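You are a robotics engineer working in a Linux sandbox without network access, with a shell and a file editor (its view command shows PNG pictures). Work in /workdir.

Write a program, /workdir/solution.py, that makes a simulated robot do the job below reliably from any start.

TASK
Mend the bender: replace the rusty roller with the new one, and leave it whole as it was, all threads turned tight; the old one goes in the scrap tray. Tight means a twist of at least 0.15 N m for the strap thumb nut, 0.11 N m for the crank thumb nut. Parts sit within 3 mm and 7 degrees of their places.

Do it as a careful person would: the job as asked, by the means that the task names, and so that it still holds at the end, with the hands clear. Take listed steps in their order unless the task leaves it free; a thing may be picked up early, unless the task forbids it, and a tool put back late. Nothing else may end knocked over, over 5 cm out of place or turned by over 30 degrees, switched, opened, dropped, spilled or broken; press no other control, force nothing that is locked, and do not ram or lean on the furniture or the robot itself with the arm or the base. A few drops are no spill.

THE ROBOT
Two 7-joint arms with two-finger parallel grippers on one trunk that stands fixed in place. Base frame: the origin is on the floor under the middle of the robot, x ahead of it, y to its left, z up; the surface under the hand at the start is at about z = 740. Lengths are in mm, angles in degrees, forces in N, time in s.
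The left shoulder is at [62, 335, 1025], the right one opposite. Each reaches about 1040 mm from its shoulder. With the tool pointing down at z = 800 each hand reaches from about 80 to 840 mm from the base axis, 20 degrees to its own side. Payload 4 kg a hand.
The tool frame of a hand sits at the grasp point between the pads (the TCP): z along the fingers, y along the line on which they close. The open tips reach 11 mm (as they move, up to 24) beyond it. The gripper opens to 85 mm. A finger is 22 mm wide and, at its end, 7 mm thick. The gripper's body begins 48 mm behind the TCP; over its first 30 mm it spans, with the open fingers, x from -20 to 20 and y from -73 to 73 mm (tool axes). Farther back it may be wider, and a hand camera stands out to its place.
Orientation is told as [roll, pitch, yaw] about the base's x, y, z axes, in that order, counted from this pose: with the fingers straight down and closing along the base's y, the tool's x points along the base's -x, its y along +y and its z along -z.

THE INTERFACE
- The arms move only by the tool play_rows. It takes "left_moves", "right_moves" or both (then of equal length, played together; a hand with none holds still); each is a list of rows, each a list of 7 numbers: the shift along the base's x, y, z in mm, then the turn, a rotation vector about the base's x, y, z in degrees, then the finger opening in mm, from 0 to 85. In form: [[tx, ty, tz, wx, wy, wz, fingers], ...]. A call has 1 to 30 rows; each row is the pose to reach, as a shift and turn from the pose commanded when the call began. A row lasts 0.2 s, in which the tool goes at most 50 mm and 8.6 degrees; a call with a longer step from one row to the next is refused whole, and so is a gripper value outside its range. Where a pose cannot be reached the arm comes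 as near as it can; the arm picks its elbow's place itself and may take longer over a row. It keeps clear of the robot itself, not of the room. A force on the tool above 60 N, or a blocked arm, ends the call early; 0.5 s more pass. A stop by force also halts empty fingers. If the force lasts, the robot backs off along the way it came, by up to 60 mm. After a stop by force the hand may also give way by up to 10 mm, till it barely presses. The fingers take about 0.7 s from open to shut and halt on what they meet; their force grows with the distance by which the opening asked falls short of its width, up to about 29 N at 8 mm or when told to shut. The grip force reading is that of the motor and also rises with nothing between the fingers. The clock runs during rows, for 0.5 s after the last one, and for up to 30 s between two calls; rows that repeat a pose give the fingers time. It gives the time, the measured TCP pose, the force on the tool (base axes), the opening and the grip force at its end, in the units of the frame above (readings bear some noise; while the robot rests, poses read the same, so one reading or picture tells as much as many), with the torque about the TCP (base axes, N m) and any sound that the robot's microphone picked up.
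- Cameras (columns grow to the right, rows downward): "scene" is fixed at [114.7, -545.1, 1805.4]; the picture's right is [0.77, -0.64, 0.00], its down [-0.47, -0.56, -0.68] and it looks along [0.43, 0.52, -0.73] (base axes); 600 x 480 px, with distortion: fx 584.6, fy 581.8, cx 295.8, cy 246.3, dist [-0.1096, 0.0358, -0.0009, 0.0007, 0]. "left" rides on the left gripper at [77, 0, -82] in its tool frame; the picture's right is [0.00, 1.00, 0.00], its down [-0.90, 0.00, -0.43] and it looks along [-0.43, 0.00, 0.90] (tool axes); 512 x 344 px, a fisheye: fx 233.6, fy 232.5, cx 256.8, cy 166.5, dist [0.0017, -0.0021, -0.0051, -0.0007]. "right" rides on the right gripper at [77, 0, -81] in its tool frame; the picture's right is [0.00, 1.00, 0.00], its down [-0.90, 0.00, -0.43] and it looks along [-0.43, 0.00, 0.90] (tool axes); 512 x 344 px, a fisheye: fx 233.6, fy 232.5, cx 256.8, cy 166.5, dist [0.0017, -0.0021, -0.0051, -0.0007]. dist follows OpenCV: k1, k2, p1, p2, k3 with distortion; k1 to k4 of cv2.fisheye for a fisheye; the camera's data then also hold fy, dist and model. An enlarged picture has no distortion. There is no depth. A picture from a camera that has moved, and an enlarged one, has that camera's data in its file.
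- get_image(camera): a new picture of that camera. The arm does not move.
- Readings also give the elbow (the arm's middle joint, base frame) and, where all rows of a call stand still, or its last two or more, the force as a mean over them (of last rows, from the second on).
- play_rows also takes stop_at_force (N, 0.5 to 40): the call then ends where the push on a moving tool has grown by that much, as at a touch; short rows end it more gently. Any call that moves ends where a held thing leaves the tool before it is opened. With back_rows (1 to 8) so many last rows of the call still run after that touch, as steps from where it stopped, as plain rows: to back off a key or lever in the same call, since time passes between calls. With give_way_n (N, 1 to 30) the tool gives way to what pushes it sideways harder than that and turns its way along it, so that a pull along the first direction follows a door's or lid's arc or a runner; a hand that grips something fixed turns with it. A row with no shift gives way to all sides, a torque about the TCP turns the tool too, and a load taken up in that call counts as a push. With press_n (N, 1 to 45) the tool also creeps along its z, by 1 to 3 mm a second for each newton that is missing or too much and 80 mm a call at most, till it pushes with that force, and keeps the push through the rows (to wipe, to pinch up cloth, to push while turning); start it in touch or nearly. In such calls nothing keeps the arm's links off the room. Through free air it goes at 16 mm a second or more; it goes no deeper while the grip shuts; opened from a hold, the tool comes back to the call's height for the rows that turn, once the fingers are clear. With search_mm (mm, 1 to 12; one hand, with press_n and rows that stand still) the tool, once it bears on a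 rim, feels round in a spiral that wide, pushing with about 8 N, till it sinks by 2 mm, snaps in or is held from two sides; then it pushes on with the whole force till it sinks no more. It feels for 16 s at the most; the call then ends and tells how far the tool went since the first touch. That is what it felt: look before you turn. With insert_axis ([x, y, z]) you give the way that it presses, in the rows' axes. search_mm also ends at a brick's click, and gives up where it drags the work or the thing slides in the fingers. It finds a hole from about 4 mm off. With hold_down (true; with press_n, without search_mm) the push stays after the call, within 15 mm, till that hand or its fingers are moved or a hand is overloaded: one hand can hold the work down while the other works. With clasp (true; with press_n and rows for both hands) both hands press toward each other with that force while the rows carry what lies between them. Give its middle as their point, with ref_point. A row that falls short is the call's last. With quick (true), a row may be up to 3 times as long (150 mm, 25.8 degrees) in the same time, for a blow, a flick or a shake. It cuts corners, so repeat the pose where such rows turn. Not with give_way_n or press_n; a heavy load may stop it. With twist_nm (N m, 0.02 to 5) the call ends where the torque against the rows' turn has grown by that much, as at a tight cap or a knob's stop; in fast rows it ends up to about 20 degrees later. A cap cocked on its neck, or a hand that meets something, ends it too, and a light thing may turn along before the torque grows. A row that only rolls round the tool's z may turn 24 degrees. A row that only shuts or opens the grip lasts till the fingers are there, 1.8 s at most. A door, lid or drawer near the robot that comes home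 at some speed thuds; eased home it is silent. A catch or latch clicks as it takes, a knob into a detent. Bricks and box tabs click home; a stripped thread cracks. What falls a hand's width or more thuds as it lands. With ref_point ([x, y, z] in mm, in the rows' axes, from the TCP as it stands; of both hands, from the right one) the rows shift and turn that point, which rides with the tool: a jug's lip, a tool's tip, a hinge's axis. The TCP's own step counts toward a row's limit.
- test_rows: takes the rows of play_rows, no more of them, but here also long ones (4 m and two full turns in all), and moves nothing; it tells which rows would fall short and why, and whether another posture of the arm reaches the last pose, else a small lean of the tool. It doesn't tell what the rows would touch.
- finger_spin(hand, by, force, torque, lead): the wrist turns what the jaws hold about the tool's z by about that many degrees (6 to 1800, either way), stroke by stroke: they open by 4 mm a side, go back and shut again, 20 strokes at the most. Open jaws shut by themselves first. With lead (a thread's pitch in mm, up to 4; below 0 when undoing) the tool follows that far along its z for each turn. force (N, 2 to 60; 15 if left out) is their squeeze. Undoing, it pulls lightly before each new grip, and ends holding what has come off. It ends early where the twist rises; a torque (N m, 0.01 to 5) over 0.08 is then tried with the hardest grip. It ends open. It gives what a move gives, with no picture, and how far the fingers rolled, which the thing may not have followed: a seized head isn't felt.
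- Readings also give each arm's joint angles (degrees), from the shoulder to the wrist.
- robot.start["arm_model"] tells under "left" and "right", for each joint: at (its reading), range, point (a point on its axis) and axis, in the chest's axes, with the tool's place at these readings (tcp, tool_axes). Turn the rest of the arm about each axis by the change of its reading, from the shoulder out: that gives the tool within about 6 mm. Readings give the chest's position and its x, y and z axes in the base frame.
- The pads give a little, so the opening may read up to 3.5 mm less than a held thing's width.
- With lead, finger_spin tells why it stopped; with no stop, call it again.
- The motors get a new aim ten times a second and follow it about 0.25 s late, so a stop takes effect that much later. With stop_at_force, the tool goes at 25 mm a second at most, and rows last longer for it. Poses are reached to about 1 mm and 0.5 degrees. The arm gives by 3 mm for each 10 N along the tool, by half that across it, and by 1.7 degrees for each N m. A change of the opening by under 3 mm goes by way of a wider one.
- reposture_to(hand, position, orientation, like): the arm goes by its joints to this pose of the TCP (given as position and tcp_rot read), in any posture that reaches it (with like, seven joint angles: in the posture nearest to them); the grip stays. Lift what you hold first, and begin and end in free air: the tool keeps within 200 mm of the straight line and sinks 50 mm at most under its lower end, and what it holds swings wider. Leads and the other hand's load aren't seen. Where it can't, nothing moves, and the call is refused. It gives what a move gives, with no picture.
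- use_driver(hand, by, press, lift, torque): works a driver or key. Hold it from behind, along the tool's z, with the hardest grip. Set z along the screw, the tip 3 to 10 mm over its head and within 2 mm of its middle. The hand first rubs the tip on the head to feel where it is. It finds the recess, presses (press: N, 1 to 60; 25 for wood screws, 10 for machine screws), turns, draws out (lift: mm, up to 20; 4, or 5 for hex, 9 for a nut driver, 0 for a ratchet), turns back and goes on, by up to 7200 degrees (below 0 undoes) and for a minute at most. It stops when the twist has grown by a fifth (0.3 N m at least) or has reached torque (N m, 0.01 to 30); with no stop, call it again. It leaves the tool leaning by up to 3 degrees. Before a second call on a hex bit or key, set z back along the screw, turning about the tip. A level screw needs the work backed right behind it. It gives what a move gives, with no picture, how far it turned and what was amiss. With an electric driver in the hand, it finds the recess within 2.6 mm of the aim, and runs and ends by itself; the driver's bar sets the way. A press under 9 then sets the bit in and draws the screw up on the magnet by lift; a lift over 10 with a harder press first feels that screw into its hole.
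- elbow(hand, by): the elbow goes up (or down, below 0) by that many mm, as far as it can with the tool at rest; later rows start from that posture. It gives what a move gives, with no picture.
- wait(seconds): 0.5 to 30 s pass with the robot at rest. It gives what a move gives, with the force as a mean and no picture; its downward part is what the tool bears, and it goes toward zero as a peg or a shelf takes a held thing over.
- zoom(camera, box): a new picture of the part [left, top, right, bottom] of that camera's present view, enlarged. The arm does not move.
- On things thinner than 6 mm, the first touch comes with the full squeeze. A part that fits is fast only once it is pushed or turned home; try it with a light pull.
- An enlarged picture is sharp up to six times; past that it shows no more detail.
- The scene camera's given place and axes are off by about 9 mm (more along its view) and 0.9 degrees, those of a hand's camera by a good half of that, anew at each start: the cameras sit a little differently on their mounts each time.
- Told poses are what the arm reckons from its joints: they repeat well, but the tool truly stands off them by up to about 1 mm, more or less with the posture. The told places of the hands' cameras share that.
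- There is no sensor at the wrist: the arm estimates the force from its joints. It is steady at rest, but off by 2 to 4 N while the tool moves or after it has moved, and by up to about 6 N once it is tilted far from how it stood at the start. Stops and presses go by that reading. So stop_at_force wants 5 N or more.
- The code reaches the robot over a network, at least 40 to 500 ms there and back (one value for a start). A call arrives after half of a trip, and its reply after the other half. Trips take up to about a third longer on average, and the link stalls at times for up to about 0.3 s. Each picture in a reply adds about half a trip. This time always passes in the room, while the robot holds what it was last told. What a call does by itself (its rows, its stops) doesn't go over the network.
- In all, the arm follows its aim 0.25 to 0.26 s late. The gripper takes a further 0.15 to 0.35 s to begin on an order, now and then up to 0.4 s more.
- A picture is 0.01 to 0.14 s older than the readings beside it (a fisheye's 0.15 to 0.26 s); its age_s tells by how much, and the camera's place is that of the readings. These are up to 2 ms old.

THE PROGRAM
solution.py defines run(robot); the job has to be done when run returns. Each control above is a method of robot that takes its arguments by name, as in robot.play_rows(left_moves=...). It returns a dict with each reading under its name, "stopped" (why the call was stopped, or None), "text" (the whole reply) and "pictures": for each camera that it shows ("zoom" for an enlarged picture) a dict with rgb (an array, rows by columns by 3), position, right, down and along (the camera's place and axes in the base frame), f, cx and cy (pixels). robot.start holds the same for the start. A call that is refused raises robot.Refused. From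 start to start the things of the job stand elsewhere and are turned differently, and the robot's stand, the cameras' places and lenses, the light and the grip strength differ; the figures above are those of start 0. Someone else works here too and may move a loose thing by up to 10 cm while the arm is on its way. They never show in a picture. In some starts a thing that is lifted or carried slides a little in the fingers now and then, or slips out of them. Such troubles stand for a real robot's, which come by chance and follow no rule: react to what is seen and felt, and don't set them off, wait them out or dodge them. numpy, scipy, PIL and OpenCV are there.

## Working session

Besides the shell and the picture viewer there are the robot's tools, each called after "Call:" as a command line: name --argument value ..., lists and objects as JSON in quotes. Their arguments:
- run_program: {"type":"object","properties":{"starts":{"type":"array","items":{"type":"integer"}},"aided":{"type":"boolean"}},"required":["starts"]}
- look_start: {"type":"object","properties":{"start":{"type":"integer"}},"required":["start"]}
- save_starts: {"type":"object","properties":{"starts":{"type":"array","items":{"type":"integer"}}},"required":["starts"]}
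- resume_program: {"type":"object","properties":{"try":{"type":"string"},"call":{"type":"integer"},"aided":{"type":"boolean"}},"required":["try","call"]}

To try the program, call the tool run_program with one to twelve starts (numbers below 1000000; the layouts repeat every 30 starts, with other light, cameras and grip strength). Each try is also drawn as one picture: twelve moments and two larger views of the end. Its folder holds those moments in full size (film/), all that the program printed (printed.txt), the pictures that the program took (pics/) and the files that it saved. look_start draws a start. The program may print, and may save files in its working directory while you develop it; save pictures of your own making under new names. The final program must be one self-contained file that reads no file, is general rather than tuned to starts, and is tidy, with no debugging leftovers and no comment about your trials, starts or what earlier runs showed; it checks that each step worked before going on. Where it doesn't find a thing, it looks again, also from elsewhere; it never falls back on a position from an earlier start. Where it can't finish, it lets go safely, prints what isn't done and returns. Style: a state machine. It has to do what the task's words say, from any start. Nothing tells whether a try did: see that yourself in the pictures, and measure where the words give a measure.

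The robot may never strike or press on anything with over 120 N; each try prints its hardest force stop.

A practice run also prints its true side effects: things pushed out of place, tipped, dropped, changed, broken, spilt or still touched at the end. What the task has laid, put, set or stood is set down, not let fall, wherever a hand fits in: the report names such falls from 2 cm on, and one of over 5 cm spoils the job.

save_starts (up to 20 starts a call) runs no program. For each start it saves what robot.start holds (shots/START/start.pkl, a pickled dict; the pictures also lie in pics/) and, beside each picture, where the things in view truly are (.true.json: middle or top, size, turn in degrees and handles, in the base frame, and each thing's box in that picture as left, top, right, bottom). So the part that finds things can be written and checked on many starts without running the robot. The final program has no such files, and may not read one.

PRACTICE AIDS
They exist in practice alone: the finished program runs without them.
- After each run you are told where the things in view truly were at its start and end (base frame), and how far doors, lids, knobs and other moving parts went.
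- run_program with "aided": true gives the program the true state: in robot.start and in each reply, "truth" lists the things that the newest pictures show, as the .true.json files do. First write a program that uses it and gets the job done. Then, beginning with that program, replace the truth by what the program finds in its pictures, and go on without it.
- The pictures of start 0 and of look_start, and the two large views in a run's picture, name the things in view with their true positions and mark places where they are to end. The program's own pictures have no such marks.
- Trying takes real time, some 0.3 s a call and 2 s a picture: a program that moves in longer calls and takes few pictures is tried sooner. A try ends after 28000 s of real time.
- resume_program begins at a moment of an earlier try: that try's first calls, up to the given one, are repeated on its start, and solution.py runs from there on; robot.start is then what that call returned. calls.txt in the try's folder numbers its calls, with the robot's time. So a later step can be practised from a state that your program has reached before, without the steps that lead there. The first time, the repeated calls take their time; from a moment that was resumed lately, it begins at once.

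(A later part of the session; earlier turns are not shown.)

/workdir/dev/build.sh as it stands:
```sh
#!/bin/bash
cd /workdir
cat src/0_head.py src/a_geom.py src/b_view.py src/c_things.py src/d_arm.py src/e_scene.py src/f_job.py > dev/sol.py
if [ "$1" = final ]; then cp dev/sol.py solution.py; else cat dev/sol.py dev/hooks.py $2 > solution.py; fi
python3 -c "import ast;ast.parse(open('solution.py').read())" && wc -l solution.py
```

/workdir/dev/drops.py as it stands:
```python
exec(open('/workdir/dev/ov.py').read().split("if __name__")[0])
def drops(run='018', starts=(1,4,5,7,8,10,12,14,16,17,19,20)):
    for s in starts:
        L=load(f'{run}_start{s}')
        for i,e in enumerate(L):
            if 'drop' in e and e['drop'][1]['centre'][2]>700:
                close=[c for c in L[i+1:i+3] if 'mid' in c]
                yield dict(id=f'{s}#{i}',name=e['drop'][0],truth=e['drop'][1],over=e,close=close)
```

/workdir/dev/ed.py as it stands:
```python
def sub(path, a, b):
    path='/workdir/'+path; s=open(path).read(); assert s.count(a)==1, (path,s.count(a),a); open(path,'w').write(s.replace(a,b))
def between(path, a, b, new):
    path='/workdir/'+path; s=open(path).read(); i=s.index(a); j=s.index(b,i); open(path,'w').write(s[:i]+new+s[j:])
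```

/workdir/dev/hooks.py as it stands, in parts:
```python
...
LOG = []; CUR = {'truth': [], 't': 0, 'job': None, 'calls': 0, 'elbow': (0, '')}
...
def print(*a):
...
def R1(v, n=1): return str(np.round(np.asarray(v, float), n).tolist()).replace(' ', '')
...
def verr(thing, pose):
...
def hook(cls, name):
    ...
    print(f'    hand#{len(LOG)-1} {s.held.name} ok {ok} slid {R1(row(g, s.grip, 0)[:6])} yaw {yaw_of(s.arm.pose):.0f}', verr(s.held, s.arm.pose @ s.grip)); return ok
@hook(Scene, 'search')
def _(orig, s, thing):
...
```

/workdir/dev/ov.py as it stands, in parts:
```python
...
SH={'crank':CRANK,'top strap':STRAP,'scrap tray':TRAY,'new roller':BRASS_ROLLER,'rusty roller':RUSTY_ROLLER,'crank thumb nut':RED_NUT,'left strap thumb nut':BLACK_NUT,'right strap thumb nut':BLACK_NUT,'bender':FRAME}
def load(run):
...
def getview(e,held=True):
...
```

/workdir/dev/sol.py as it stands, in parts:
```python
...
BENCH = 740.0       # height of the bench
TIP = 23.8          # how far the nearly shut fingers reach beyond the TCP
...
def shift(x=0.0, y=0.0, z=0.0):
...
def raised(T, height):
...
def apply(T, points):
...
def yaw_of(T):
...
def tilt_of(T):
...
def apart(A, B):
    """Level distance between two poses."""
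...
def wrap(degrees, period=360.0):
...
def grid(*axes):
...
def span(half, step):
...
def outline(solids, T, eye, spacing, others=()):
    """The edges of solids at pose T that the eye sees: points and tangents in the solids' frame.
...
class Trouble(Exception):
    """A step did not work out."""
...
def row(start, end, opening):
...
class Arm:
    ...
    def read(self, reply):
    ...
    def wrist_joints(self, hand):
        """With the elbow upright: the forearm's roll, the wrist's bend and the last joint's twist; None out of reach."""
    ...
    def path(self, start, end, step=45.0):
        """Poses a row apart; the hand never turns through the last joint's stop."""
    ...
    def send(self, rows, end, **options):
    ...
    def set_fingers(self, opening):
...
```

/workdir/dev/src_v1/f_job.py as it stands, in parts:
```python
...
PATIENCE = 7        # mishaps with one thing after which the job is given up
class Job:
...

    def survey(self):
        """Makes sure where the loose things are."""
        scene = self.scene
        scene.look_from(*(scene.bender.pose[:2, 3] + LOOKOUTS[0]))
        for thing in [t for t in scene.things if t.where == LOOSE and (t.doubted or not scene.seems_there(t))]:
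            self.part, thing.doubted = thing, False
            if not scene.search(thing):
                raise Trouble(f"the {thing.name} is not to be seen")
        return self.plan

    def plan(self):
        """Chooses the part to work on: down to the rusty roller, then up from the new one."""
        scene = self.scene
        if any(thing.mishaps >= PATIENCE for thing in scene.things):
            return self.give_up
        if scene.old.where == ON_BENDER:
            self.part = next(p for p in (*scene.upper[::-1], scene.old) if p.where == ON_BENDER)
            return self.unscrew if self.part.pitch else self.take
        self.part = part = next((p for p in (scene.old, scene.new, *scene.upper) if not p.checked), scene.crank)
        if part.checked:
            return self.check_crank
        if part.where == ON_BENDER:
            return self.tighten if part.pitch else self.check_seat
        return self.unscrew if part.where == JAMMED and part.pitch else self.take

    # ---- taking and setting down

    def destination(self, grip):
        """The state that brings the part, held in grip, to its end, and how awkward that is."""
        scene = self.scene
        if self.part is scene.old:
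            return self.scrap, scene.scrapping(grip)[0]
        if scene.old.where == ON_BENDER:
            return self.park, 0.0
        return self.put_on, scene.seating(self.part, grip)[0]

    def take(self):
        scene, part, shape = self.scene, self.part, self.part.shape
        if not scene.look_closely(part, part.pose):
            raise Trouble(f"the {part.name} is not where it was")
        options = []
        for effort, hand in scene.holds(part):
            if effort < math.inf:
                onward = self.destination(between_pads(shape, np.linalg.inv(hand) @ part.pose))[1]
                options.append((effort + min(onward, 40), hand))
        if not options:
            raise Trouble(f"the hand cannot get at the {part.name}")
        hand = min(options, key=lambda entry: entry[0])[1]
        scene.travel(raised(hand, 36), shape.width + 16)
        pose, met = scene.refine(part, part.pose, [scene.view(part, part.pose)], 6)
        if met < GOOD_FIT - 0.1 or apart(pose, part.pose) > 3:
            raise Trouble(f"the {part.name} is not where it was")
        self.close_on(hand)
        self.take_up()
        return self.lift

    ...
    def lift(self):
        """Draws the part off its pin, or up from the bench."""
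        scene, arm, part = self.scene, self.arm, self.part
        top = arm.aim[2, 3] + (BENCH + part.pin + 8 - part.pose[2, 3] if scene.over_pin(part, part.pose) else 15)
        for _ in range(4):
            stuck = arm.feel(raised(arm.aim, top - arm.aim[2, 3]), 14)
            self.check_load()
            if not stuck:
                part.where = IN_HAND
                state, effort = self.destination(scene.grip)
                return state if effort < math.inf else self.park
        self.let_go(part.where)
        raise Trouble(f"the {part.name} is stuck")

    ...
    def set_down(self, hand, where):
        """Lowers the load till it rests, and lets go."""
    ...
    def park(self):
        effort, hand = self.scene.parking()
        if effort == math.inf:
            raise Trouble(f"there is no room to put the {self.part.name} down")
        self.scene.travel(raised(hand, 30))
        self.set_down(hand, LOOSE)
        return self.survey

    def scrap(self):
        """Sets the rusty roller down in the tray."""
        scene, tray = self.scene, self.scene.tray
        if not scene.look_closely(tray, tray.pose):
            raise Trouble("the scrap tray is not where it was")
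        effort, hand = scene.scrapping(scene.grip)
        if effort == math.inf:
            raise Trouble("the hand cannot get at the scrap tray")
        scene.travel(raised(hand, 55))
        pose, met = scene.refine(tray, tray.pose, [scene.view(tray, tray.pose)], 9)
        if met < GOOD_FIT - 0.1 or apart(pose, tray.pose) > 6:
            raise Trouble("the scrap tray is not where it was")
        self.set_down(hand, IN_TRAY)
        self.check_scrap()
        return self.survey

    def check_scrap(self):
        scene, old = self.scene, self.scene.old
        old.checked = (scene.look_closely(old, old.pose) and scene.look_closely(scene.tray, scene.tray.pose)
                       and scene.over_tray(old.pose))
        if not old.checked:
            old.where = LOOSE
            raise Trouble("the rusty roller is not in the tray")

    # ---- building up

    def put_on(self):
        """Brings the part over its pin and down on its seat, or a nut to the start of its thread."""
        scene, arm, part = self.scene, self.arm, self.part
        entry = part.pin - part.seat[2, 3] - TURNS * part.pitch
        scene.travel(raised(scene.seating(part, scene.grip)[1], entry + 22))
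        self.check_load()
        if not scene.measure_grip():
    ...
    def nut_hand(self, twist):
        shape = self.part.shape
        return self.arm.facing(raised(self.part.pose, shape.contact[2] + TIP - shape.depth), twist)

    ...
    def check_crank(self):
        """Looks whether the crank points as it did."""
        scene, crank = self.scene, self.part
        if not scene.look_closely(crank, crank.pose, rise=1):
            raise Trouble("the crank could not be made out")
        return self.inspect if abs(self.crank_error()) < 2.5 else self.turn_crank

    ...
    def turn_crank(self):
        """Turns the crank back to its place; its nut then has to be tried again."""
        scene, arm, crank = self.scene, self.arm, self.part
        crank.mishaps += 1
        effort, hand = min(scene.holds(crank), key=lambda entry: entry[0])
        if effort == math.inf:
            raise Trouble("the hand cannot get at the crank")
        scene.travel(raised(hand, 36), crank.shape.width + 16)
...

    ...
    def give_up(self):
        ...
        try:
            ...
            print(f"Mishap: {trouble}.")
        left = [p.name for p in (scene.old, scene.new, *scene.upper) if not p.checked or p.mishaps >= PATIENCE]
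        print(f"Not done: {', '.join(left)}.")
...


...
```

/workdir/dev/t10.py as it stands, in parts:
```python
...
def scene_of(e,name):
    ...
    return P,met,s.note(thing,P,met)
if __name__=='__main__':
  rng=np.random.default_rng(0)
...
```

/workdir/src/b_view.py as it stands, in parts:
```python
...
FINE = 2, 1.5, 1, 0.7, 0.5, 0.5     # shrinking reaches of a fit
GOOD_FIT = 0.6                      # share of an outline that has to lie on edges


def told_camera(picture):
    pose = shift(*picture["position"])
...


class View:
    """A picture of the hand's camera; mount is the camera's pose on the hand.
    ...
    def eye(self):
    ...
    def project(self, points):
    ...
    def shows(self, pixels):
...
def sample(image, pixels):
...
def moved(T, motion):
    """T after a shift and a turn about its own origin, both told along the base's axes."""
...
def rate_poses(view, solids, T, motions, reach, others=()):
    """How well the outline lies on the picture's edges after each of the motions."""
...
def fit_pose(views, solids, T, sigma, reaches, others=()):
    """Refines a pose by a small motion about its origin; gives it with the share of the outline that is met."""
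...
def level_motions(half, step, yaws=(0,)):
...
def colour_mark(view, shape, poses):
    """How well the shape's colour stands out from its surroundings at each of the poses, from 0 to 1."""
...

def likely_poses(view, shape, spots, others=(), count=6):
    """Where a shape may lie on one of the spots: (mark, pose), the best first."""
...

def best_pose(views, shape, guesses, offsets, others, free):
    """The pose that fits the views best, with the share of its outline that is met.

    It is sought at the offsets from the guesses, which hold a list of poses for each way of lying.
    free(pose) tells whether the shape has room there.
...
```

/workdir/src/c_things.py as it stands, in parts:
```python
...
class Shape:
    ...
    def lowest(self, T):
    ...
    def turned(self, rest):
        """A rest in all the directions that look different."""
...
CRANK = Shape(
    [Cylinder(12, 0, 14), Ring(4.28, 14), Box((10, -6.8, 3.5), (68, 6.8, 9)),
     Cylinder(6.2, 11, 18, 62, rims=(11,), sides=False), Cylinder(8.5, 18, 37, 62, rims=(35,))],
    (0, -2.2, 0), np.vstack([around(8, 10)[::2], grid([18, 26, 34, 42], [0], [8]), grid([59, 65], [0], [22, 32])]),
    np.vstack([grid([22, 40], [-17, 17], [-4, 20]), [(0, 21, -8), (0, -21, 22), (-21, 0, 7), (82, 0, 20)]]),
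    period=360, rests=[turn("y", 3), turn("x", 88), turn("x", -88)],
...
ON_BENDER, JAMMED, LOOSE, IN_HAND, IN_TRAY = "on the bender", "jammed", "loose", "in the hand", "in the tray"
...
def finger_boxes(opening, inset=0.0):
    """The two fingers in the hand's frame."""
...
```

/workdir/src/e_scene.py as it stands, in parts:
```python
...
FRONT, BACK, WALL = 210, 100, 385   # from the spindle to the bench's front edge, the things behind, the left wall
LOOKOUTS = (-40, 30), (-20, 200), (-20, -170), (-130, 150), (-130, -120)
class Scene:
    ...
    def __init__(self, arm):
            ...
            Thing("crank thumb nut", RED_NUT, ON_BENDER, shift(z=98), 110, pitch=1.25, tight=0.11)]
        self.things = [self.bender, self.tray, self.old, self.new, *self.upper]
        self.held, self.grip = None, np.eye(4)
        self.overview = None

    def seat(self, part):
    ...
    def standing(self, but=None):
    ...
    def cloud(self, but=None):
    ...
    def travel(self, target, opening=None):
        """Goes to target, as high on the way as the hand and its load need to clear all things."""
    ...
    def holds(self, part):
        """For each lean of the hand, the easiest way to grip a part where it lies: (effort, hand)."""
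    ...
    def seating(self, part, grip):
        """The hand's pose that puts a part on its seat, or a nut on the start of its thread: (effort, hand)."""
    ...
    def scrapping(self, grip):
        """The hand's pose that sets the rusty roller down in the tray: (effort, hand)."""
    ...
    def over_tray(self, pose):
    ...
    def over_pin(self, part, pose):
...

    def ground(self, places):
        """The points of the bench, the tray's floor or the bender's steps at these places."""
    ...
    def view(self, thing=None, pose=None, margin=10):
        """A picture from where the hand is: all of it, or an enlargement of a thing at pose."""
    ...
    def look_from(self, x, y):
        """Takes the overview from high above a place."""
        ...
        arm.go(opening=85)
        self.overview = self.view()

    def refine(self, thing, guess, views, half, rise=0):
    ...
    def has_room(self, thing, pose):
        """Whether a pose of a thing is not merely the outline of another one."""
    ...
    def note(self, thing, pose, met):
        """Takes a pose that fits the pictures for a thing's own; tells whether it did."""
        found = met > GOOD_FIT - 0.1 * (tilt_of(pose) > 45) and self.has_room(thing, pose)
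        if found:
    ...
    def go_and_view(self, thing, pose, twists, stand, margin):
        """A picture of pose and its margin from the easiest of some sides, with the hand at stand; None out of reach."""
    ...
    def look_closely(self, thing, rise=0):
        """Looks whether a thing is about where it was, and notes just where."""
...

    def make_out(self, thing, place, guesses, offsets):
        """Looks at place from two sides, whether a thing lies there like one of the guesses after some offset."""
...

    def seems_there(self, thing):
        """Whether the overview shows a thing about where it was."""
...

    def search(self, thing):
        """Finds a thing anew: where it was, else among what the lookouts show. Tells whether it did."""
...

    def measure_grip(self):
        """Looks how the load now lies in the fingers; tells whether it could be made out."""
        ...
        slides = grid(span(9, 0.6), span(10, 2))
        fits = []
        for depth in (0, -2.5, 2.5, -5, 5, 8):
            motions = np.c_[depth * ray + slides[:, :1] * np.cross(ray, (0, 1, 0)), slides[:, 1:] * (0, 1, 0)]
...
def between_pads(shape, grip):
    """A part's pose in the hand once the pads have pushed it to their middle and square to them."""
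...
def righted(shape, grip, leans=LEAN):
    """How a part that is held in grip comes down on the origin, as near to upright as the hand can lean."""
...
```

View /workdir/dev/a.png

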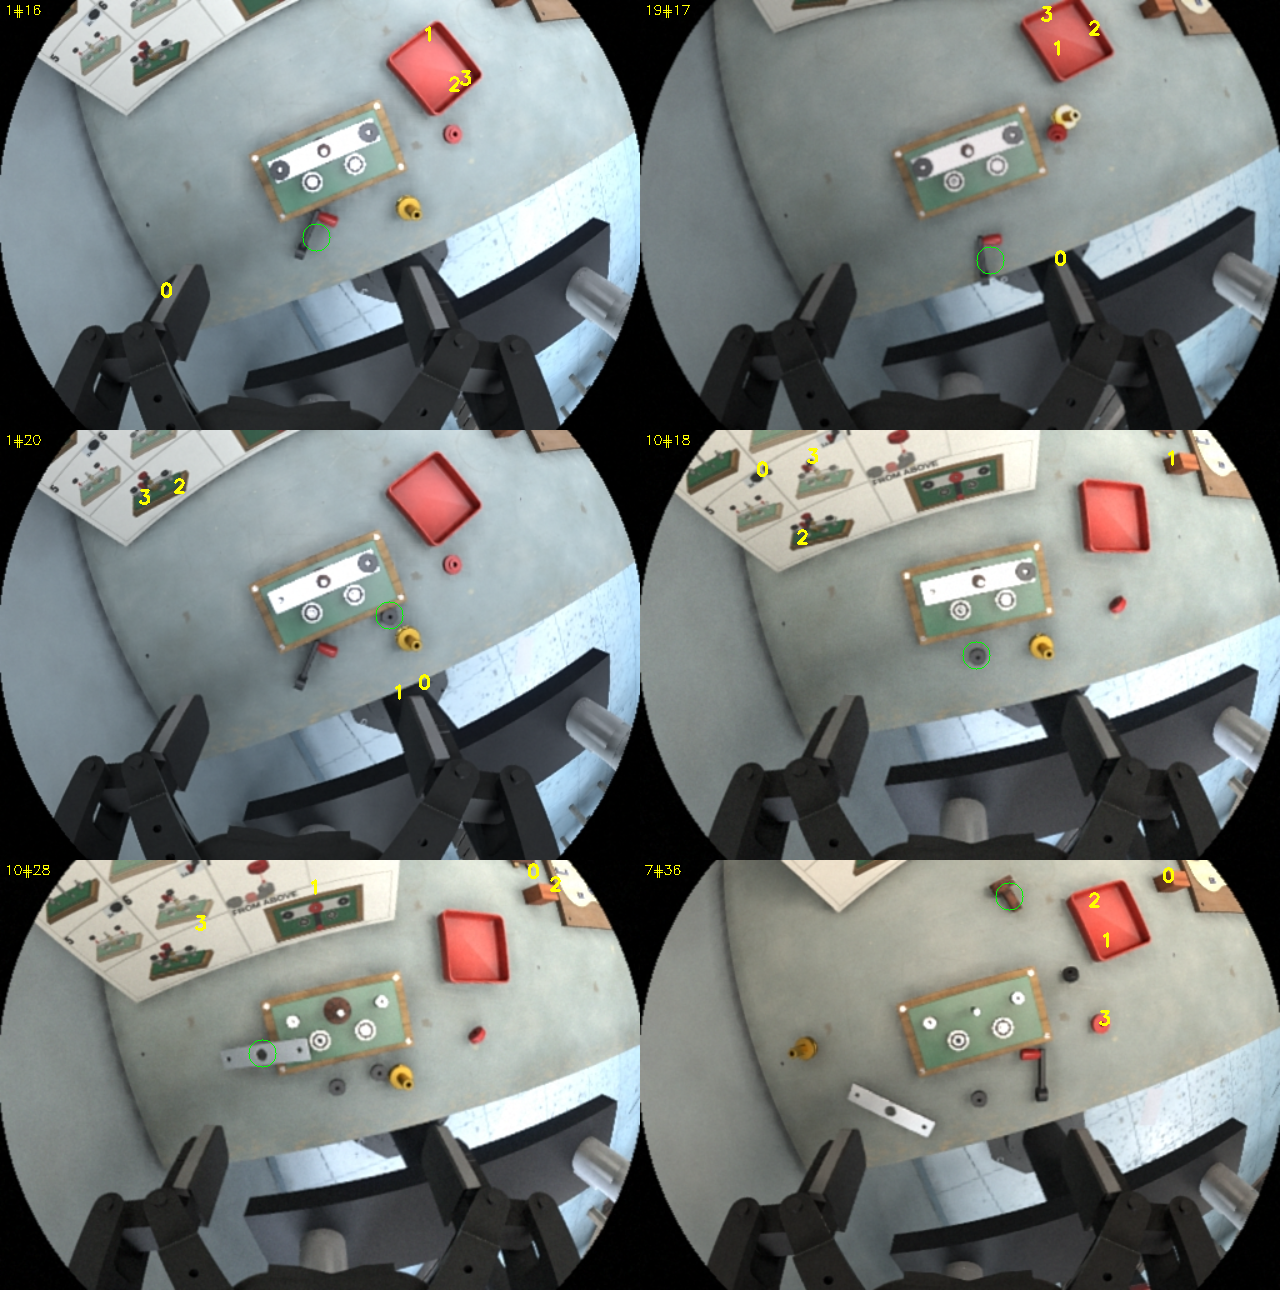

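```bash
cd /workdir; python3 - <<'E'
exec(open('dev/ed.py').read())
between('src/b_view.py','def likely_poses','\n\n\ndef best_pose','''def likely_poses(view, shape, spots, others=(), count=16):
    """Where a shape may stand on one of the spots: (mark, pose), the best first."""
    attitudes, found = shape.turned(shape.rests[0]), []
    poses = np.repeat(attitudes, len(spots), 0)
    poses[:, :3, 3] += np.tile(spots, (len(attitudes), 1))
    marks = np.concatenate([colour_mark(view, shape, batch) for batch in np.array_split(poses, 1 + len(poses) // 20000)])
    for _ in range(count):
        guess, colour = poses[marks.argmax()], marks.max()
        if colour < 0.25:
            break
        marks[(np.linalg.norm(poses[:, :3, 3] - guess[:3, 3], axis=1) < 20)
              & ((poses[:, :3, :3] * guess[:3, :3]).sum((1, 2)) > 2.7)] = 0
        motions = level_motions(12, 2, span(15 * bool(shape.period), 3))
        edges = rate_poses(view, shape.solids, guess, motions, 3.0, others)
        found.append((colour * edges.max(), moved(guess, motions[edges.argmax()])))
    return sorted(found, key=lambda entry: -entry[0])''')
s=open('src/b_view.py').read(); i=s.index('def best_pose')
open('src/b_view.py','w').write(s[:i]+'''def changed_spots(view, earlier, spots):
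    """Those of the spots near which two views differ."""
    pixels = [v.project(spots + (0, 0, 6)) for v in (view, earlier)]
    difference = sample(view.tone, pixels[0]) - sample(earlier.tone, pixels[1])
    changed = np.linalg.norm(difference - np.median(difference, 0), axis=1) > 0.22
    changed = spots[changed & view.shows(pixels[0]) & earlier.shows(pixels[1])]
    return spots[cKDTree(changed).query_ball_point(spots, 14, return_length=True) >= 12]

''')
sub('src/e_scene.py','        self.overview = None\n','        self.overview = self.earlier = None\n')
sub('src/e_scene.py','        self.overview = self.view()\n','        self.earlier, self.overview = self.overview, self.view()\n')
between('src/e_scene.py','    def make_out(self','    def seems_there','''    def best_pose(self, thing, views, rests, spots):
        """The pose of a thing, turned anyhow in one of the rests on one of the spots, that fits the views best.

        Gives it with the share of its outline that is met.
        """
        shape, others, place = thing.shape, self.others(thing), shift(*np.median(spots, 0))
        offsets, starts, fits = np.c_[spots - place[:3, 3], 0 * spots], [], [(0.0, place, 0.0)]

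        def rate(T, motions, reach):
            return sum(rate_poses(view, shape.solids, T, motions, reach) for view in views)

        for rest in rests:
            poses = shape.turned(rest)
            marks = np.array([rate(place @ T, offsets, 3.0 if shape.period else 2.0) for T in poses])
            for _ in range(5):
                which, where = np.unravel_index(marks.argmax(), marks.shape)
                marks[which, np.linalg.norm(spots - spots[where], axis=1) < 7] = -np.inf
                starts.append(shift(*spots[where]) @ poses[which])
        for T in [T for T in starts if self.has_room(thing, T)]:
            turns = bool(shape.period) or abs(T[2, 2]) < 0.99
            motions = level_motions(4.5, 1.5, span(8 * turns, 2))
            T = moved(T, motions[rate(T, motions, 1.5).argmax()])
            for sigma, handicap in (([2, 2, 0, 0, 0, 4 * turns], 0.45), ([3, 3, 3, 6, 6, 6 * turns], 0.57)):
                pose, met = fit_pose(views, shape.solids, T, sigma, np.maximum((3,) + FINE, shape.slack), others)
                length = sum(len(outline(shape.solids, pose, view.eye, 1.0, others)[0]) for view in views)
                colour = np.mean([colour_mark(view, shape, pose[None]) for view in views])
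                fits.append((length * (met + 0.15 * colour - handicap), pose, met))
        return max(fits, key=lambda entry: entry[0])[1:]

    def make_out(self, thing, guess, rests, spots):
        """Looks at guess from two sides, whether a thing lies there in one of the rests on one of the spots."""
        views = [self.go_and_view(thing, guess, twists, shift(z=135), 25) for twists in ((-30, 0, 30), (110, 170))]
        views = [view for view in views if view]
        return bool(views) and self.note(thing, *self.best_pose(thing, views, rests, spots))

    def find_on_pin(self, part):
        seat, period = self.seat(part), part.shape.period
        spots = seat[:3, 3] + grid(span(6, 2), span(6, 2), np.arange(0, part.pin - part.seat[2, 3] + 2, 2))
        if not self.make_out(part, raised(seat, 10), [np.eye(4)], spots):
            return False
        askew = period and abs(wrap(yaw_of(part.pose) - yaw_of(seat), period)) > 10
        part.where = JAMMED if not part.pitch and (askew or part.pose[2, 3] > seat[2, 3] + 3) else ON_BENDER
        return True

    def find_near(self, thing, guess):
        shape = thing.shape
        spots = self.ground(shape.middle(guess)[:2] + grid(span(24, 2), span(24, 2)))
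        if not self.make_out(thing, raised(guess, np.median(spots[:, 2]) - shape.lowest(guess)), shape.rests, spots):
            return False
        thing.where = LOOSE
        return True

''')
between('src/e_scene.py','    def search(self','    def measure_grip','''    def guesses(self, thing):
        """Poses worth a close look for a thing: where the bench has changed, where it was, what the lookouts show."""
        x, y = self.bender.pose[:2, 3]
        spots = self.ground(grid(x + np.arange(8 - FRONT, 280, 3), y + np.arange(-420, WALL, 3)))
        if thing.pose is not None:
            changed = changed_spots(self.overview, self.earlier, spots)
            changed = changed[np.argsort(np.linalg.norm(changed - thing.pose[:3, 3], axis=1))[:2500]]
            pose, met = self.best_pose(thing, [self.overview], thing.shape.rests, changed) if len(changed) else (0, 0)
            yield from [pose, thing.pose] if met else [thing.pose]
        known = [apply(t.pose, t.shape.points) for t in self.standing(thing) if t is not self.bender]
        spots = spots[cKDTree(np.reshape(np.vstack(known or [[]]), (-1, 3))).query(spots)[0] > 7][::3]
        for dx, dy in LOOKOUTS:
            self.look_from(x + dx, y + dy)
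            found = likely_poses(self.overview, thing.shape, spots, self.others(thing))
            yield from [pose for mark, pose in found if mark > 0.15][:3]

    def search(self, thing):
        """Finds a thing anew; tells whether it did."""
        if thing.pose is not None and self.over_pin(thing, thing.pose) and self.find_on_pin(thing):
            return True
        tried = []
        for guess in self.guesses(thing):
            middle = thing.shape.middle(guess)[:2]
            if all(np.linalg.norm(middle - other) > 15 for other in tried):
                if self.find_near(thing, guess):
                    return True
                tried.append(middle)
        return thing.seat is not None and self.find_on_pin(thing)

''')
E
dev/build.sh; cd dev; sed -i "s/^    guesses = .*//; s/^    P,met=best_pose.*/    P,met=s.best_pose(thing,[getview(x) for x in d['close']],shape.rests,spots)/" t10.py
sed -i "s/yield dict(id=/yield dict(prev=[q for q in L[:i] if q['pic'].get('model')=='fisheye'][-1],id=/" drops.py
cat > t9.py <<'E'
exec(open('t10.py').read().split("if __name__")[0])
for k,d in enumerate(sorted(drops(), key=lambda d:(d['name'][-9:],d['truth']['tilt']))):
    t=d['truth']; e=d['over']; b=e['poses']['bender'][:3,3]; c=np.array(t['centre']); sh=SH[d['name']]
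    if c[2]-b[2]>50 and np.hypot(*(c-b)[:2])<60 or k%2!=int(sys.argv[1]): continue
    s,thing=scene_of(e,d['name']); x,y=b[:2]; s.overview,s.earlier=getview(e),getview(d['prev'])
    thing.pose=shift(*(c+b)/2); t0=time.time()
    n=len(changed_spots(s.overview,s.earlier,s.ground(grid(x + np.arange(8 - FRONT, 280, 3), y + np.arange(-420, WALL, 3)))))
    g=next(s.guesses(thing)); err=np.abs((sh.middle(g)-c)[:2]).max()
    print(d['id'],d['name'][:9],t['tilt'],'n',n,'->',round(tilt_of(g)) if g is not thing.pose else 'NONE',f'err {err:.0f}','BAD' if err>15 else '',f'{time.time()-t0:.0f}s',end=' | ')
E
python3 t9.py 0 > o1 & python3 t9.py 1 > o2; wait; cat o1 o2
```

```text
1596 solution.py
8#16 crank 3 n 1828 -> 3 err 3  5s | 4#16 crank 88 n 2760 -> 88 err 145 BAD 6s | 7#16 crank 88 n 1592 -> 88 err 5  5s | 20#16 crank 88 n 2617 -> 3 err 14  6s | 7#48 new rolle 0 n 929 -> 6 err 4  4s | 17#40 new rolle 0 n 980 -> 0 err 21 BAD 1s | 1#44 new rolle 90 n 1114 -> 105 err 1  5s | 16#42 new rolle 105 n 1339 -> 105 err 3  5s | 1#20 left stra 0 n 1782 -> 90 err 130 BAD 3s | 4#24 right str 0 n 2252 -> 90 err 153 BAD 5s | 5#27 right str 0 n 564 -> 0 err 2  2s | 7#20 left stra 0 n 821 -> 0 err 5  2s | 10#18 left stra 0 n 1633 -> 0 err 1  4s | 17#22 right str 0 n 421 -> 90 err 110 BAD 2s | 7#24 right str 50 n 1199 -> 135 err 185 BAD 3s | 16#20 left stra 50 n 1239 -> 135 err 5  0s | 10#10 crank thu 90 n 945 -> 90 err 2  3s | 19#10 crank thu 134 n 1665 -> 50 err 3  5s | 5#10 crank thu 180 n 1007 -> 0 err 2  3s | 14#10 crank thu 180 n 1485 -> 0 err 122 BAD 1s | 17#10 crank thu 180 n 852 -> 0 err 3  3s | 7#30 top strap 0 n 2164 -> 0 err 4  6s | 16#30 top strap 0 n 2078 -> 0 err 1  6s | 20#30 top strap 43 n 2437 -> 45 err 2  6s | 5#41 rusty rol 105 n 3011 -> 0 err 11  9s | 8#36 rusty rol 105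 n 862 -> 105 err 1  4s | 16#36 rusty rol 105 n 2028 -> NONE err 59 BAD 1s | 16#16 crank 3 n 1163 -> 3 err 5  4s | 1#16 crank 88 n 1616 -> 88 err 3  5s | 5#17 crank 88 n 2418 -> 88 err 1  6s | 19#17 crank 88 n 1402 -> 3 err 15 BAD 5s | 5#48 new rolle 0 n 1550 -> 4 err 3  6s | 8#42 new rolle 0 n 1426 -> 0 err 1  5s | 19#51 new rolle 0 n 1546 -> 0 err 2  7s | 10#40 new rolle 105 n 1734 -> 0 err 15  6s | 20#42 new rolle 105 n 661 -> 0 err 11  3s | 4#10 crank thu 0 n 1859 -> 50 err 52 BAD 1s | 5#22 left stra 0 n 1174 -> 50 err 1  3s | 7#10 crank thu 0 n 1451 -> 0 err 4  4s | 8#10 crank thu 0 n 1622 -> 0 err 3  5s | 14#20 left stra 0 n 1246 -> 0 err 2  3s | 17#18 left stra 0 n 890 -> 135 err 21 BAD 1s | 19#22 left stra 0 n 893 -> 50 err 2  3s | 20#10 crank thu 0 n 777 -> 0 err 2  3s | 20#24 right str 0 n 406 -> 0 err 3  2s | 8#20 left stra 50 n 1050 -> 180 err 2  3s | 4#20 left stra 90 n 658 -> 135 err 37 BAD 2s | 14#24 right str 90 n 965 -> 0 err 125 BAD 3s | 1#10 crank thu 180 n 1020 -> 0 err 3  3s | 8#24 right str 180 n 1117 -> 180 err 1  3s | 16#10 crank thu 180 n 759 -> 0 err 4  3s | 1#32 top strap 0 n 1999 -> 0 err 2  6s | 17#28 top strap 0 n 1829 -> 0 err 1  6s | 10#28 top strap 19 n 2671 -> 18 err 1  7s | 8#30 top strap 180 n 2067 -> 0 err 1  6s | 17#34 rusty rol 0 n 1198 -> 0 err 1  5s | 7#36 rusty rol 105 n 1437 -> 0 err 360 BAD 5s | 10#34 rusty rol 105 n 3730 -> 0 err 10  9s | 
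```

```bash
cd /workdir; python3 - <<'E'
exec(open('dev/ed.py').read())
s=open('src/b_view.py').read(); i=s.index('def changed_spots')
open('src/b_view.py','w').write(s[:i]+'''def changed_spots(view, earlier, spots, colour):
    """Those of the spots near which a view has more of a colour than an earlier one."""
    pixels = [v.project(spots + (0, 0, 6)) for v in (view, earlier)]
    gain = (sample(view.tone, pixels[0]) - sample(earlier.tone, pixels[1])) @ colour
    changed = spots[(gain > np.median(gain) + 0.35) & view.shows(pixels[0]) & earlier.shows(pixels[1])]
    return spots[cKDTree(changed).query_ball_point(spots, 14, return_length=True) >= 15]

''')
sub('src/e_scene.py','changed_spots(self.overview, self.earlier, spots)','changed_spots(self.overview, self.earlier, spots, thing.shape.colour)')
sub('dev/t9.py','WALL, 3)))))','WALL, 3))),sh.colour))')
sub('dev/t9.py',"    print(d['id']","    if err>12: print(d['id']")
E
dev/build.sh; cd dev;python3 t9.py 0 > o1 & python3 t9.py 1 > o2; wait; cat o1 o2
```

```text
1595 solution.py
20#16 crank 88 n 1058 -> 3 err 14  4s | 4#24 right str 0 n 903 -> NONE err 105 BAD 1s | 20#30 top strap 43 n 265 -> NONE err 23 BAD 1s | 19#51 new rolle 0 n 0 -> NONE err 77 BAD 0s | 10#40 new rolle 105 n 274 -> 0 err 16 BAD 2s | 14#24 right str 90 n 253 -> 0 err 125 BAD 2s | 17#34 rusty rol 0 n 133 -> 113 err 89 BAD 2s | 
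```

```bash
cd /workdir; python3 - <<'E'
exec(open('dev/ed.py').read())
between('src/e_scene.py','''        if thing.pose is not None:
            changed =''','''        for dx, dy in LOOKOUTS:''','''        if thing.pose is not None:
            for colour in (thing.shape.colour, -thing.shape.colour):
                changed = changed_spots(self.overview, self.earlier, spots, colour)
                changed = changed[np.argsort(np.linalg.norm(changed - thing.pose[:3, 3], axis=1))[:2000]]
                if len(changed):
                    yield self.best_pose(thing, [self.overview], thing.shape.rests, changed)[0]
                yield thing.pose
        parts = [t for t in self.standing(thing) if t is not self.bender]
        spots = spots[cKDTree(np.vstack([apply(t.pose, t.shape.points) for t in parts] + [(x, y, BENCH)])).query(spots)[0] > 7][::3]
''')
sub('src/e_scene.py','''        parts = [t for t in self.standing(thing) if t is not self.bender]
        spots = spots[cKDTree(np.vstack([apply(t.pose, t.shape.points) for t in parts] + [(x, y, BENCH)])).query(spots)[0] > 7][::3]
''','''        spots = spots[cKDTree(self.cloud(thing)).query(spots + (0, 0, 10))[0] > 8][::3]
''')
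# ---- job
between('src/f_job.py','    def survey(self):','    # ---- taking','''    def survey(self):
        """Makes sure where the loose things are."""
        scene = self.scene
        scene.look_from(*(scene.bender.pose[:2, 3] + LOOKOUTS[0]))
        for thing in [t for t in scene.things[1:] if t.doubted or (t.where == LOOSE and not scene.seems_there(t))]:
            self.part = thing
            if not (scene.is_unmoved(thing) or scene.search(thing)):
                raise Trouble(f"the {thing.name} is not to be seen")
            thing.doubted = False
        return self.plan

    def due(self):
        """The part to work on: down to the rusty roller, then up from the new one; None when all is done."""
        scene = self.scene
        if scene.old.where == ON_BENDER:
            return next(p for p in (*scene.upper[::-1], scene.old) if p.where != LOOSE and p.where != IN_HAND)
        return next((p for p in scene.parts if not p.checked), None)

    def plan(self):
        """Chooses the next step; a part that has fallen over or on the bender is put right first."""
        scene = self.scene
        if any(thing.mishaps >= PATIENCE or thing.takes >= 2 * PATIENCE for thing in scene.things):
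            return self.give_up
        self.part = part = next((p for p in scene.parts[1:] if scene.is_astray(p) and any(scene.holds(p))), self.due())
        if part is None:
            self.part = scene.crank
            return self.check_crank
        if part is scene.old and part.mishaps > 1 and scene.over_tray(part.pose):
            return self.check_scrap
        if part.where == ON_BENDER and scene.old.where != ON_BENDER:
            return self.tighten if part.pitch else self.check_seat
        return self.unscrew if part.pitch and part.where != LOOSE else self.take

''')
between('src/f_job.py','    def destination(self','        scene.travel(raised(hand, 36), shape.width + 16)','''    def destination(self, grip):
        """The state that brings the part, held in grip, to its end or nearer to it, and how awkward that is."""
        scene, part = self.scene, self.part
        if part is scene.old:
            state, effort = self.scrap, scene.scrapping(grip)[0]
        elif scene.old.where != ON_BENDER and part is self.due():
            state, effort = self.put_on, scene.seating(part, grip)[0]
        else:
            state, effort = self.park, math.inf
        if effort < math.inf:
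            return state, effort
        rest = righted(part.shape, grip)
        return self.park, 30 + tilt_of(rest) / 3 + tilt_of(rest @ np.linalg.inv(grip)) / 8

    def take(self):
        scene, part, shape = self.scene, self.part, self.part.shape
        part.takes += 1
        if not scene.look_closely(part):
            raise Trouble(f"the {part.name} is not where it was")
        options = [(effort + self.destination(between_pads(shape, np.linalg.inv(hand) @ part.pose))[1], hand)
                   for effort, hand in scene.holds(part)]
        if not options:
            raise Trouble(f"the hand cannot get at the {part.name}")
        hand = min(options, key=lambda entry: entry[0])[1]
''')
sub('src/f_job.py','''        if met < GOOD_FIT - 0.1 or apart(pose, part.pose) > 3:''','''        if met < good_fit(pose) - 0.1 or apart(pose, part.pose) > 3:''')
sub('src/f_job.py','''                state, effort = self.destination(scene.grip)
                return state if effort < math.inf else self.park
''','''                return self.destination(scene.grip)[0]
''')
sub('src/f_job.py','''        self.set_down(hand, LOOSE)
        return self.survey
''','''        self.set_down(hand, LOOSE)
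        self.part.doubted = tilt_of(self.scene.grip) > 25 or tilt_of(self.part.pose) > 8
        return self.survey
''')
sub('src/f_job.py','scene.look_closely(tray, tray.pose):','scene.look_closely(tray):')
between('src/f_job.py','''        self.check_scrap()
        return self.survey''','    # ---- building up','''        return self.check_scrap

    def check_scrap(self):
        scene, old = self.scene, self.scene.old
        old.checked = ((scene.look_closely(old) or scene.find_near(old, old.pose))
                       and scene.look_closely(scene.tray) and scene.over_tray(old.pose))
        old.where = IN_TRAY if old.checked else LOOSE
        if not old.checked:
            raise Trouble("the rusty roller is not in the tray")
        return self.survey

''')
sub('src/f_job.py','scene.look_closely(crank, crank.pose, rise=1)','scene.look_closely(crank, rise=1)')
sub('src/f_job.py','raised(self.part.pose, shape.contact[2] + TIP - shape.depth), twist)','raised(self.part.pose @ shape.contacts[0], TIP - shape.depth), twist)')
sub('src/f_job.py','''        effort, hand = min(scene.holds(crank), key=lambda entry: entry[0])
        if effort == math.inf:
''','''        _, hand = min(scene.holds(crank), key=lambda entry: entry[0], default=(0, None))
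        if hand is None:
''')
sub('src/f_job.py','for p in (scene.old, scene.new, *scene.upper) if not p.checked or','for p in scene.parts if not p.checked or')
sub('src/e_scene.py','''        self.things = [self.bender, self.tray, self.old, self.new, *self.upper]
''','''        self.parts = [self.old, self.new, *self.upper]
        self.things = [self.bender, self.tray, *self.parts]
''')
sub('src/e_scene.py','''    def ground(self''','''    def is_astray(self, part):
        return part.where == LOOSE and (tilt_of(part.pose) > 10 or part.pose[2, 3] > BENCH + 8)

    def ground(self''')
sub('src/e_scene.py','''    def guesses(self''','''    def is_unmoved(self, thing):
        return thing.pose is not None and not thing.doubted and self.look_closely(thing)

    def guesses(self''')
sub('src/e_scene.py','met > GOOD_FIT - 0.1 * (tilt_of(pose) > 45) and','met > good_fit(pose) and')
sub('src/b_view.py','''def told_camera''','''def good_fit(pose):
    """The models are truest from above, so less is asked of a thing on its side."""
    return GOOD_FIT - 0.1 * (abs(pose[2, 2]) < 0.7)


def told_camera''')
sub('src/b_view.py','''GOOD_FIT = 0.6                      # share of an outline that has to lie on edges

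''','''GOOD_FIT = 0.6                      # share of an outline that has to lie on edges


''')
E
grep -n "def told_camera" -B12 src/b_view.py | head -30; grep -n "doubted\|IN_HAND" src/*.py
```

```text
1-# ---------------------------------------------------------------- pictures
2-
3-FINE = 2, 1.5, 1, 0.7, 0.5, 0.5     # shrinking reaches of a fit
4-GOOD_FIT = 0.6                      # share of an outline that has to lie on edges
5-
6-
7-
8-def good_fit(pose):
9-    """The models are truest from above, so less is asked of a thing on its side."""
10-    return GOOD_FIT - 0.1 * (abs(pose[2, 2]) < 0.7)
11-
12-
13:def told_camera(picture):
src/c_things.py:83:ON_BENDER, JAMMED, LOOSE, IN_HAND, IN_TRAY = "on the bender", "jammed", "loose", "in the hand", "in the tray"
src/c_things.py:93:        self.checked = self.doubted = False
src/e_scene.py:312:        return thing.pose is not None and not thing.doubted and self.look_closely(thing)
src/f_job.py:70:        for thing in [t for t in scene.things[1:] if t.doubted or (t.where == LOOSE and not scene.seems_there(t))]:
src/f_job.py:74:            thing.doubted = False
src/f_job.py:81:            return next(p for p in (*scene.upper[::-1], scene.old) if p.where != LOOSE and p.where != IN_HAND)
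src/f_job.py:161:                part.where = IN_HAND
src/f_job.py:193:        self.part.doubted = tilt_of(self.scene.grip) > 25 or tilt_of(self.part.pose) > 8
src/f_job.py:406:        self.part.doubted = True
```

```bash
cd /workdir; python3 - <<'E'
exec(open('dev/ed.py').read())
sub('src/b_view.py','''on edges



''','''on edges


''')
sub('src/f_job.py','p.where != LOOSE and p.where != IN_HAND','p.where in (ON_BENDER, JAMMED)')
sub('src/e_scene.py','''        return part.where == LOOSE and (tilt_of(part.pose) > 10 or part.pose[2, 3] > BENCH + 8)''','''        """Whether a loose part lies otherwise than upright on the bare bench."""
        T = part.pose
        return part.where == LOOSE and (tilt_of(T) > 10 or T[2, 3] > BENCH + 8 or self.over_tray(T))''')
sub('src/e_scene.py','def ground(self, places):','def ground(self, places, but=None):')
sub('src/e_scene.py','''            if thing.pose is not None:
                local''','''            if thing in self.standing(but):
                local''')
sub('src/e_scene.py','grid(span(24, 2), span(24, 2)))','grid(span(24, 2), span(24, 2)), thing)')
sub('src/e_scene.py','y + np.arange(-420, WALL, 3)))','y + np.arange(-420, WALL, 3)), thing)')
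sub('src/f_job.py','''        top = arm.aim[2, 3] + (BENCH + part.pin + 8 - part.pose[2, 3] if scene.over_pin(part, part.pose) else 15)
''','''        top = arm.aim[2, 3] + (50 if scene.is_astray(part) else 15)
        if scene.over_pin(part, part.pose):
            top = arm.aim[2, 3] + BENCH + part.pin + 8 - part.pose[2, 3]
''')
E
dev/build.sh; cd dev; cat > t15.py <<'E'
exec(open('ov.py').read().split("if __name__")[0])
NAMES = {'crank': 'bender crank', 'left strap thumb nut': 'strap thumb nut', 'right strap thumb nut': 'strap thumb nut'}
for s in (0,2,3,6,7,11,13,15,18,21,26,28):
    L=load(f'016_start{s}')
    for i,e in enumerate(L):
        if e['state']=='put_on' and 'fit' in e:
            name,g0,g1,ok=e['fit']; shape=SH[name]; H=e['hand']; g0=np.linalg.inv(H)@g0; g1=np.linalg.inv(H)@g1
            p=dict(e['pic']); p['rgb']=cv2.imdecode(p['rgb'],1)
            view = View(p, np.eye(4), e['mount'], [(finger_boxes(e['width'], 1.0), np.eye(4))])
            _,m1=fit_pose([view],shape.solids,g1,[3, 0.5, 3, 0.5, 4 if shape.period else 1, 0.5],FINE[-2:])
            g2,m2=fit_pose([view],shape.solids,g0,[1.5,.5,0,0,0,.5],FINE[1:])
            mid=(29.5,0,20) if shape is CRANK else (shape.points.min(0)+shape.points.max(0))/2
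            ts=[np.array(t['centre']) for t in e['truth'] if t['name']==NAMES.get(name,name)]
            c=min(ts,key=lambda c:np.linalg.norm(c-apply(H@g0,mid))); c=apply(np.linalg.inv(H),c)
            f=lambda g:'%5.1f %4.1f'%tuple((apply(g,mid)-c)[[0,2]])
            if 'nut' not in name or abs(m1-m2)>.04: print(s,f'{name[:7]:7s} told {f(g0)} | free {f(g1)} p{row(g0,g1,0)[4]:4.1f} m {m1:.2f} | fixed {f(g2)} m {m2:.2f}')
E
python3 t15.py | sort -k2,3 -s
```

```text
1623 solution.py
0 crank   told   0.3 -0.7 | free   0.1 -0.5 p-0.6 m 0.91 | fixed   0.1 -0.7 m 0.90
2 crank   told   0.7 -0.3 | free   0.4 -0.7 p-0.3 m 0.87 | fixed   0.2 -0.3 m 0.88
3 crank   told   1.0 -0.1 | free   1.2 -0.2 p-0.1 m 0.87 | fixed   1.1 -0.1 m 0.88
6 crank   told   0.3 -0.4 | free   0.2 -0.3 p-0.3 m 0.88 | fixed   0.2 -0.4 m 0.85
11 crank   told   0.4  0.1 | free   0.7  0.2 p-0.5 m 0.89 | fixed   0.7  0.1 m 0.90
13 crank   told   0.9 -0.1 | free   0.9  0.2 p-0.2 m 0.93 | fixed   1.0 -0.1 m 0.92
15 crank   told   0.9 -0.2 | free   0.9 -0.3 p-0.4 m 0.89 | fixed   0.8 -0.2 m 0.90
18 crank   told   1.0 -0.6 | free   0.9 -0.4 p-0.4 m 0.89 | fixed   1.0 -0.6 m 0.89
21 crank   told   0.8  0.0 | free   0.9 -0.3 p-0.3 m 0.89 | fixed   0.7  0.0 m 0.87
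26 crank   told   1.1  0.4 | free   0.5  0.4 p-0.7 m 0.91 | fixed   0.4  0.4 m 0.90
28 crank   told  -0.5 -0.1 | free  -0.8  0.3 p-0.4 m 0.90 | fixed  -0.6 -0.1 m 0.89
13 left st told   0.1 -0.2 | free  -0.2  0.5 p 2.3 m 0.98 | fixed   0.3 -0.2 m 0.93
15 left st told  -0.2 -0.6 | free  -0.1 -1.3 p 0.5 m 0.98 | fixed  -0.5 -0.6 m 0.89
26 left st told   0.7  0.1 | free   2.1 -0.7 p 0.4 m 0.97 | fixed   1.5  0.1 m 0.91
0 new rol told   0.4 -0.2 | free  -0.3  0.8 p-0.4 m 0.93 | fixed   0.3 -0.2 m 0.87
2 new rol told   0.7 -0.3 | free  -0.4  1.7 p-1.6 m 0.91 | fixed   0.6 -0.3 m 0.88
3 new rol told   0.3 -0.7 | free  -0.9  1.8 p-1.7 m 0.93 | fixed   0.6 -0.7 m 0.84
3 new rol told   0.7 -0.4 | free  -0.1  0.5 p-0.4 m 0.91 | fixed   0.5 -0.4 m 0.84
6 new rol told  -0.2 -0.7 | free  -0.2 -0.4 p-0.3 m 0.85 | fixed  -0.1 -0.7 m 0.87
11 new rol told   0.2 -0.5 | free   0.3  0.3 p-0.1 m 0.93 | fixed   0.8 -0.5 m 0.90
13 new rol told   0.5 -0.3 | free  -0.0  0.2 p-0.4 m 0.90 | fixed   0.3 -0.3 m 0.89
15 new rol told   0.7 -0.5 | free   0.1 -0.3 p-0.4 m 0.84 | fixed   0.1 -0.5 m 0.86
18 new rol told   1.3 -0.2 | free   0.4 -0.2 p-0.5 m 0.90 | fixed   0.3 -0.2 m 0.83
21 new rol told   0.1 -0.8 | free  -0.7  1.2 p-1.7 m 0.91 | fixed   0.5 -0.8 m 0.91
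26 new rol told  -0.2 -0.5 | free  -0.4  0.4 p-0.3 m 0.87 | fixed   0.2 -0.5 m 0.81
28 new rol told   0.2 -0.8 | free  -0.2  0.1 p-0.4 m 0.89 | fixed   0.5 -0.8 m 0.83
15 right s told  -0.1  0.0 | free  -0.1 -0.3 p 2.2 m 0.97 | fixed  -0.1  0.0 m 0.87
0 top str told   0.9  0.8 | free  -0.0  0.8 p 0.1 m 0.90 | fixed   0.4  0.8 m 0.88
2 top str told  -0.1 -1.1 | free  -0.2 -1.8 p-0.9 m 0.85 | fixed  -0.3 -1.1 m 0.77
3 top str told   1.2 -0.7 | free  -0.2  0.6 p-0.3 m 0.88 | fixed   1.0 -0.7 m 0.77
6 top str told   1.0  0.4 | free  -0.2 -0.2 p-0.5 m 0.80 | fixed   0.5  0.4 m 0.73
11 top str told  -0.9  0.1 | free  -1.1  0.6 p 0.1 m 0.81 | fixed  -1.0  0.1 m 0.76
13 top str told   0.2  0.3 | free   1.0 -0.5 p-0.4 m 0.81 | fixed   0.3  0.3 m 0.80
15 top str told   0.4  0.1 | free   0.8 -0.9 p-0.8 m 0.85 | fixed   0.6  0.1 m 0.80
18 top str told   1.9 -0.4 | free   1.8 -0.8 p-0.6 m 0.85 | fixed   1.7 -0.4 m 0.84
21 top str told   0.2  0.6 | free  -1.0  1.6 p 0.2 m 0.88 | fixed   0.2  0.6 m 0.85
26 top str told   1.1  0.3 | free  -0.0  1.3 p 0.1 m 0.84 | fixed   1.3  0.3 m 0.81
28 top str told  -0.5 -0.2 | free  -0.8  0.6 p 0.1 m 0.83 | fixed   0.2 -0.2 m 0.78
```

```bash
cd /workdir; python3 - <<'E'
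exec(open('dev/ed.py').read())
sub('src/e_scene.py','''        fits = []
        for depth in (0, -2.5''','''        grip, met = fit_pose([view], shape.solids, self.grip, [1.5, 0.5, 0, 0, 0, 0.5], FINE[1:])
        fits = [(met + 0.06, grip)]
        for depth in (0, -2.5''')
sub('dev/hooks.py','''@hook(Scene, 'search')''','''@hook(Scene, 'best_pose')
def _(orig, s, thing, views, rests, spots):
    pose, met = orig(s, thing, views, rests, spots)
    for e in LOG[-len(views):]: e.update(fit=(thing.name, pose, pose, met))
    print(f'    make#{len(LOG)-1} x{len(views)} {thing.name} met {met:.2f} at {R1(pose[:3,3])} tilt {tilt_of(pose):.0f}', verr(thing, pose)); return pose, met
@hook(Job, 'close_on')
def _(orig, s, hand):
    try: orig(s, hand)
    finally:
        if tilt_of(hand) > 5 or tilt_of(s.part.pose) > 8: print(f'    grip lean {math.degrees(math.atan2(-hand[2, 0], hand[2, 2])):.0f} width {s.arm.width} off {R1(row(hand, s.arm.pose, 0)[:6])} wj {R1(s.arm.wrist_joints(hand) or 0, 0)} j {R1(CUR["o"]["left_joint angles"], 0)}')
@hook(Job, 'set_down')
def _(orig, s, hand, where):
    if tilt_of(hand) > 5 or tilt_of(s.scene.grip) > 8: print(f'    down lean {math.degrees(math.atan2(-hand[2, 0], hand[2, 2])):.0f} rest {tilt_of(hand @ s.scene.grip):.0f} off {R1(row(raised(hand, 30), s.arm.pose, 0)[:6])} wj {R1(s.arm.wrist_joints(hand) or 0, 0)} j {R1(CUR["o"]["left_joint angles"], 0)}')
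    orig(s, hand, where)
@hook(Scene, 'search')''')
E
cat > dev/x3.py <<'E'
RNG = None; DROPPED = set()
@hook(Scene, 'travel')
def _(orig, s, target, opening=None):
    global RNG
    arm = s.arm; part = s.held
    if RNG is None: RNG = np.random.default_rng(int(abs(arm.robot.start['left_position'][0] * 10)) + SEED)
    key = part and (part.name, s.old.where == ON_BENDER)
    if not part or key in DROPPED or tilt_of(s.grip) > 31: return orig(s, target, opening)
    DROPPED.add(key)
    if RNG.random() > (P_OFF if key[1] or part in (s.old, s.new) else P_ON): return orig(s, target, opening)
    got = []; arm.go = lambda *c, **k: got.extend(c)
    orig(s, target, opening); del arm.go
    poses = [arm.aim]
    for c in got[:-1]:
        if not np.allclose(c, poses[-1], atol=1e-3): poses += arm.path(poses[-1], c, 25)
    poses = (poses[1:] + poses[-1:] * 2)[:30]
    d = np.array([apart(p, s.bender.pose) for p in poses]); want = RNG.uniform(*RANGE)
    k = max(0, int(np.argmin(np.abs(d - want))) - 2); w = arm.width + 9; poses = poses[:k + 5]
    arm.send([row(arm.aim, T, 0 if i < k else w) for i, T in enumerate(poses)], poses[-1])
    arm.set_fingers(0)
    print('DROP', part.name, round(want))
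    raise Trouble('dropped on purpose')
SEED, P_OFF, P_ON, RANGE = 0, 1.0, 0.0, (40, 140)
E
dev/build.sh dev dev/x3.py
```

```text
1661 solution.py
```

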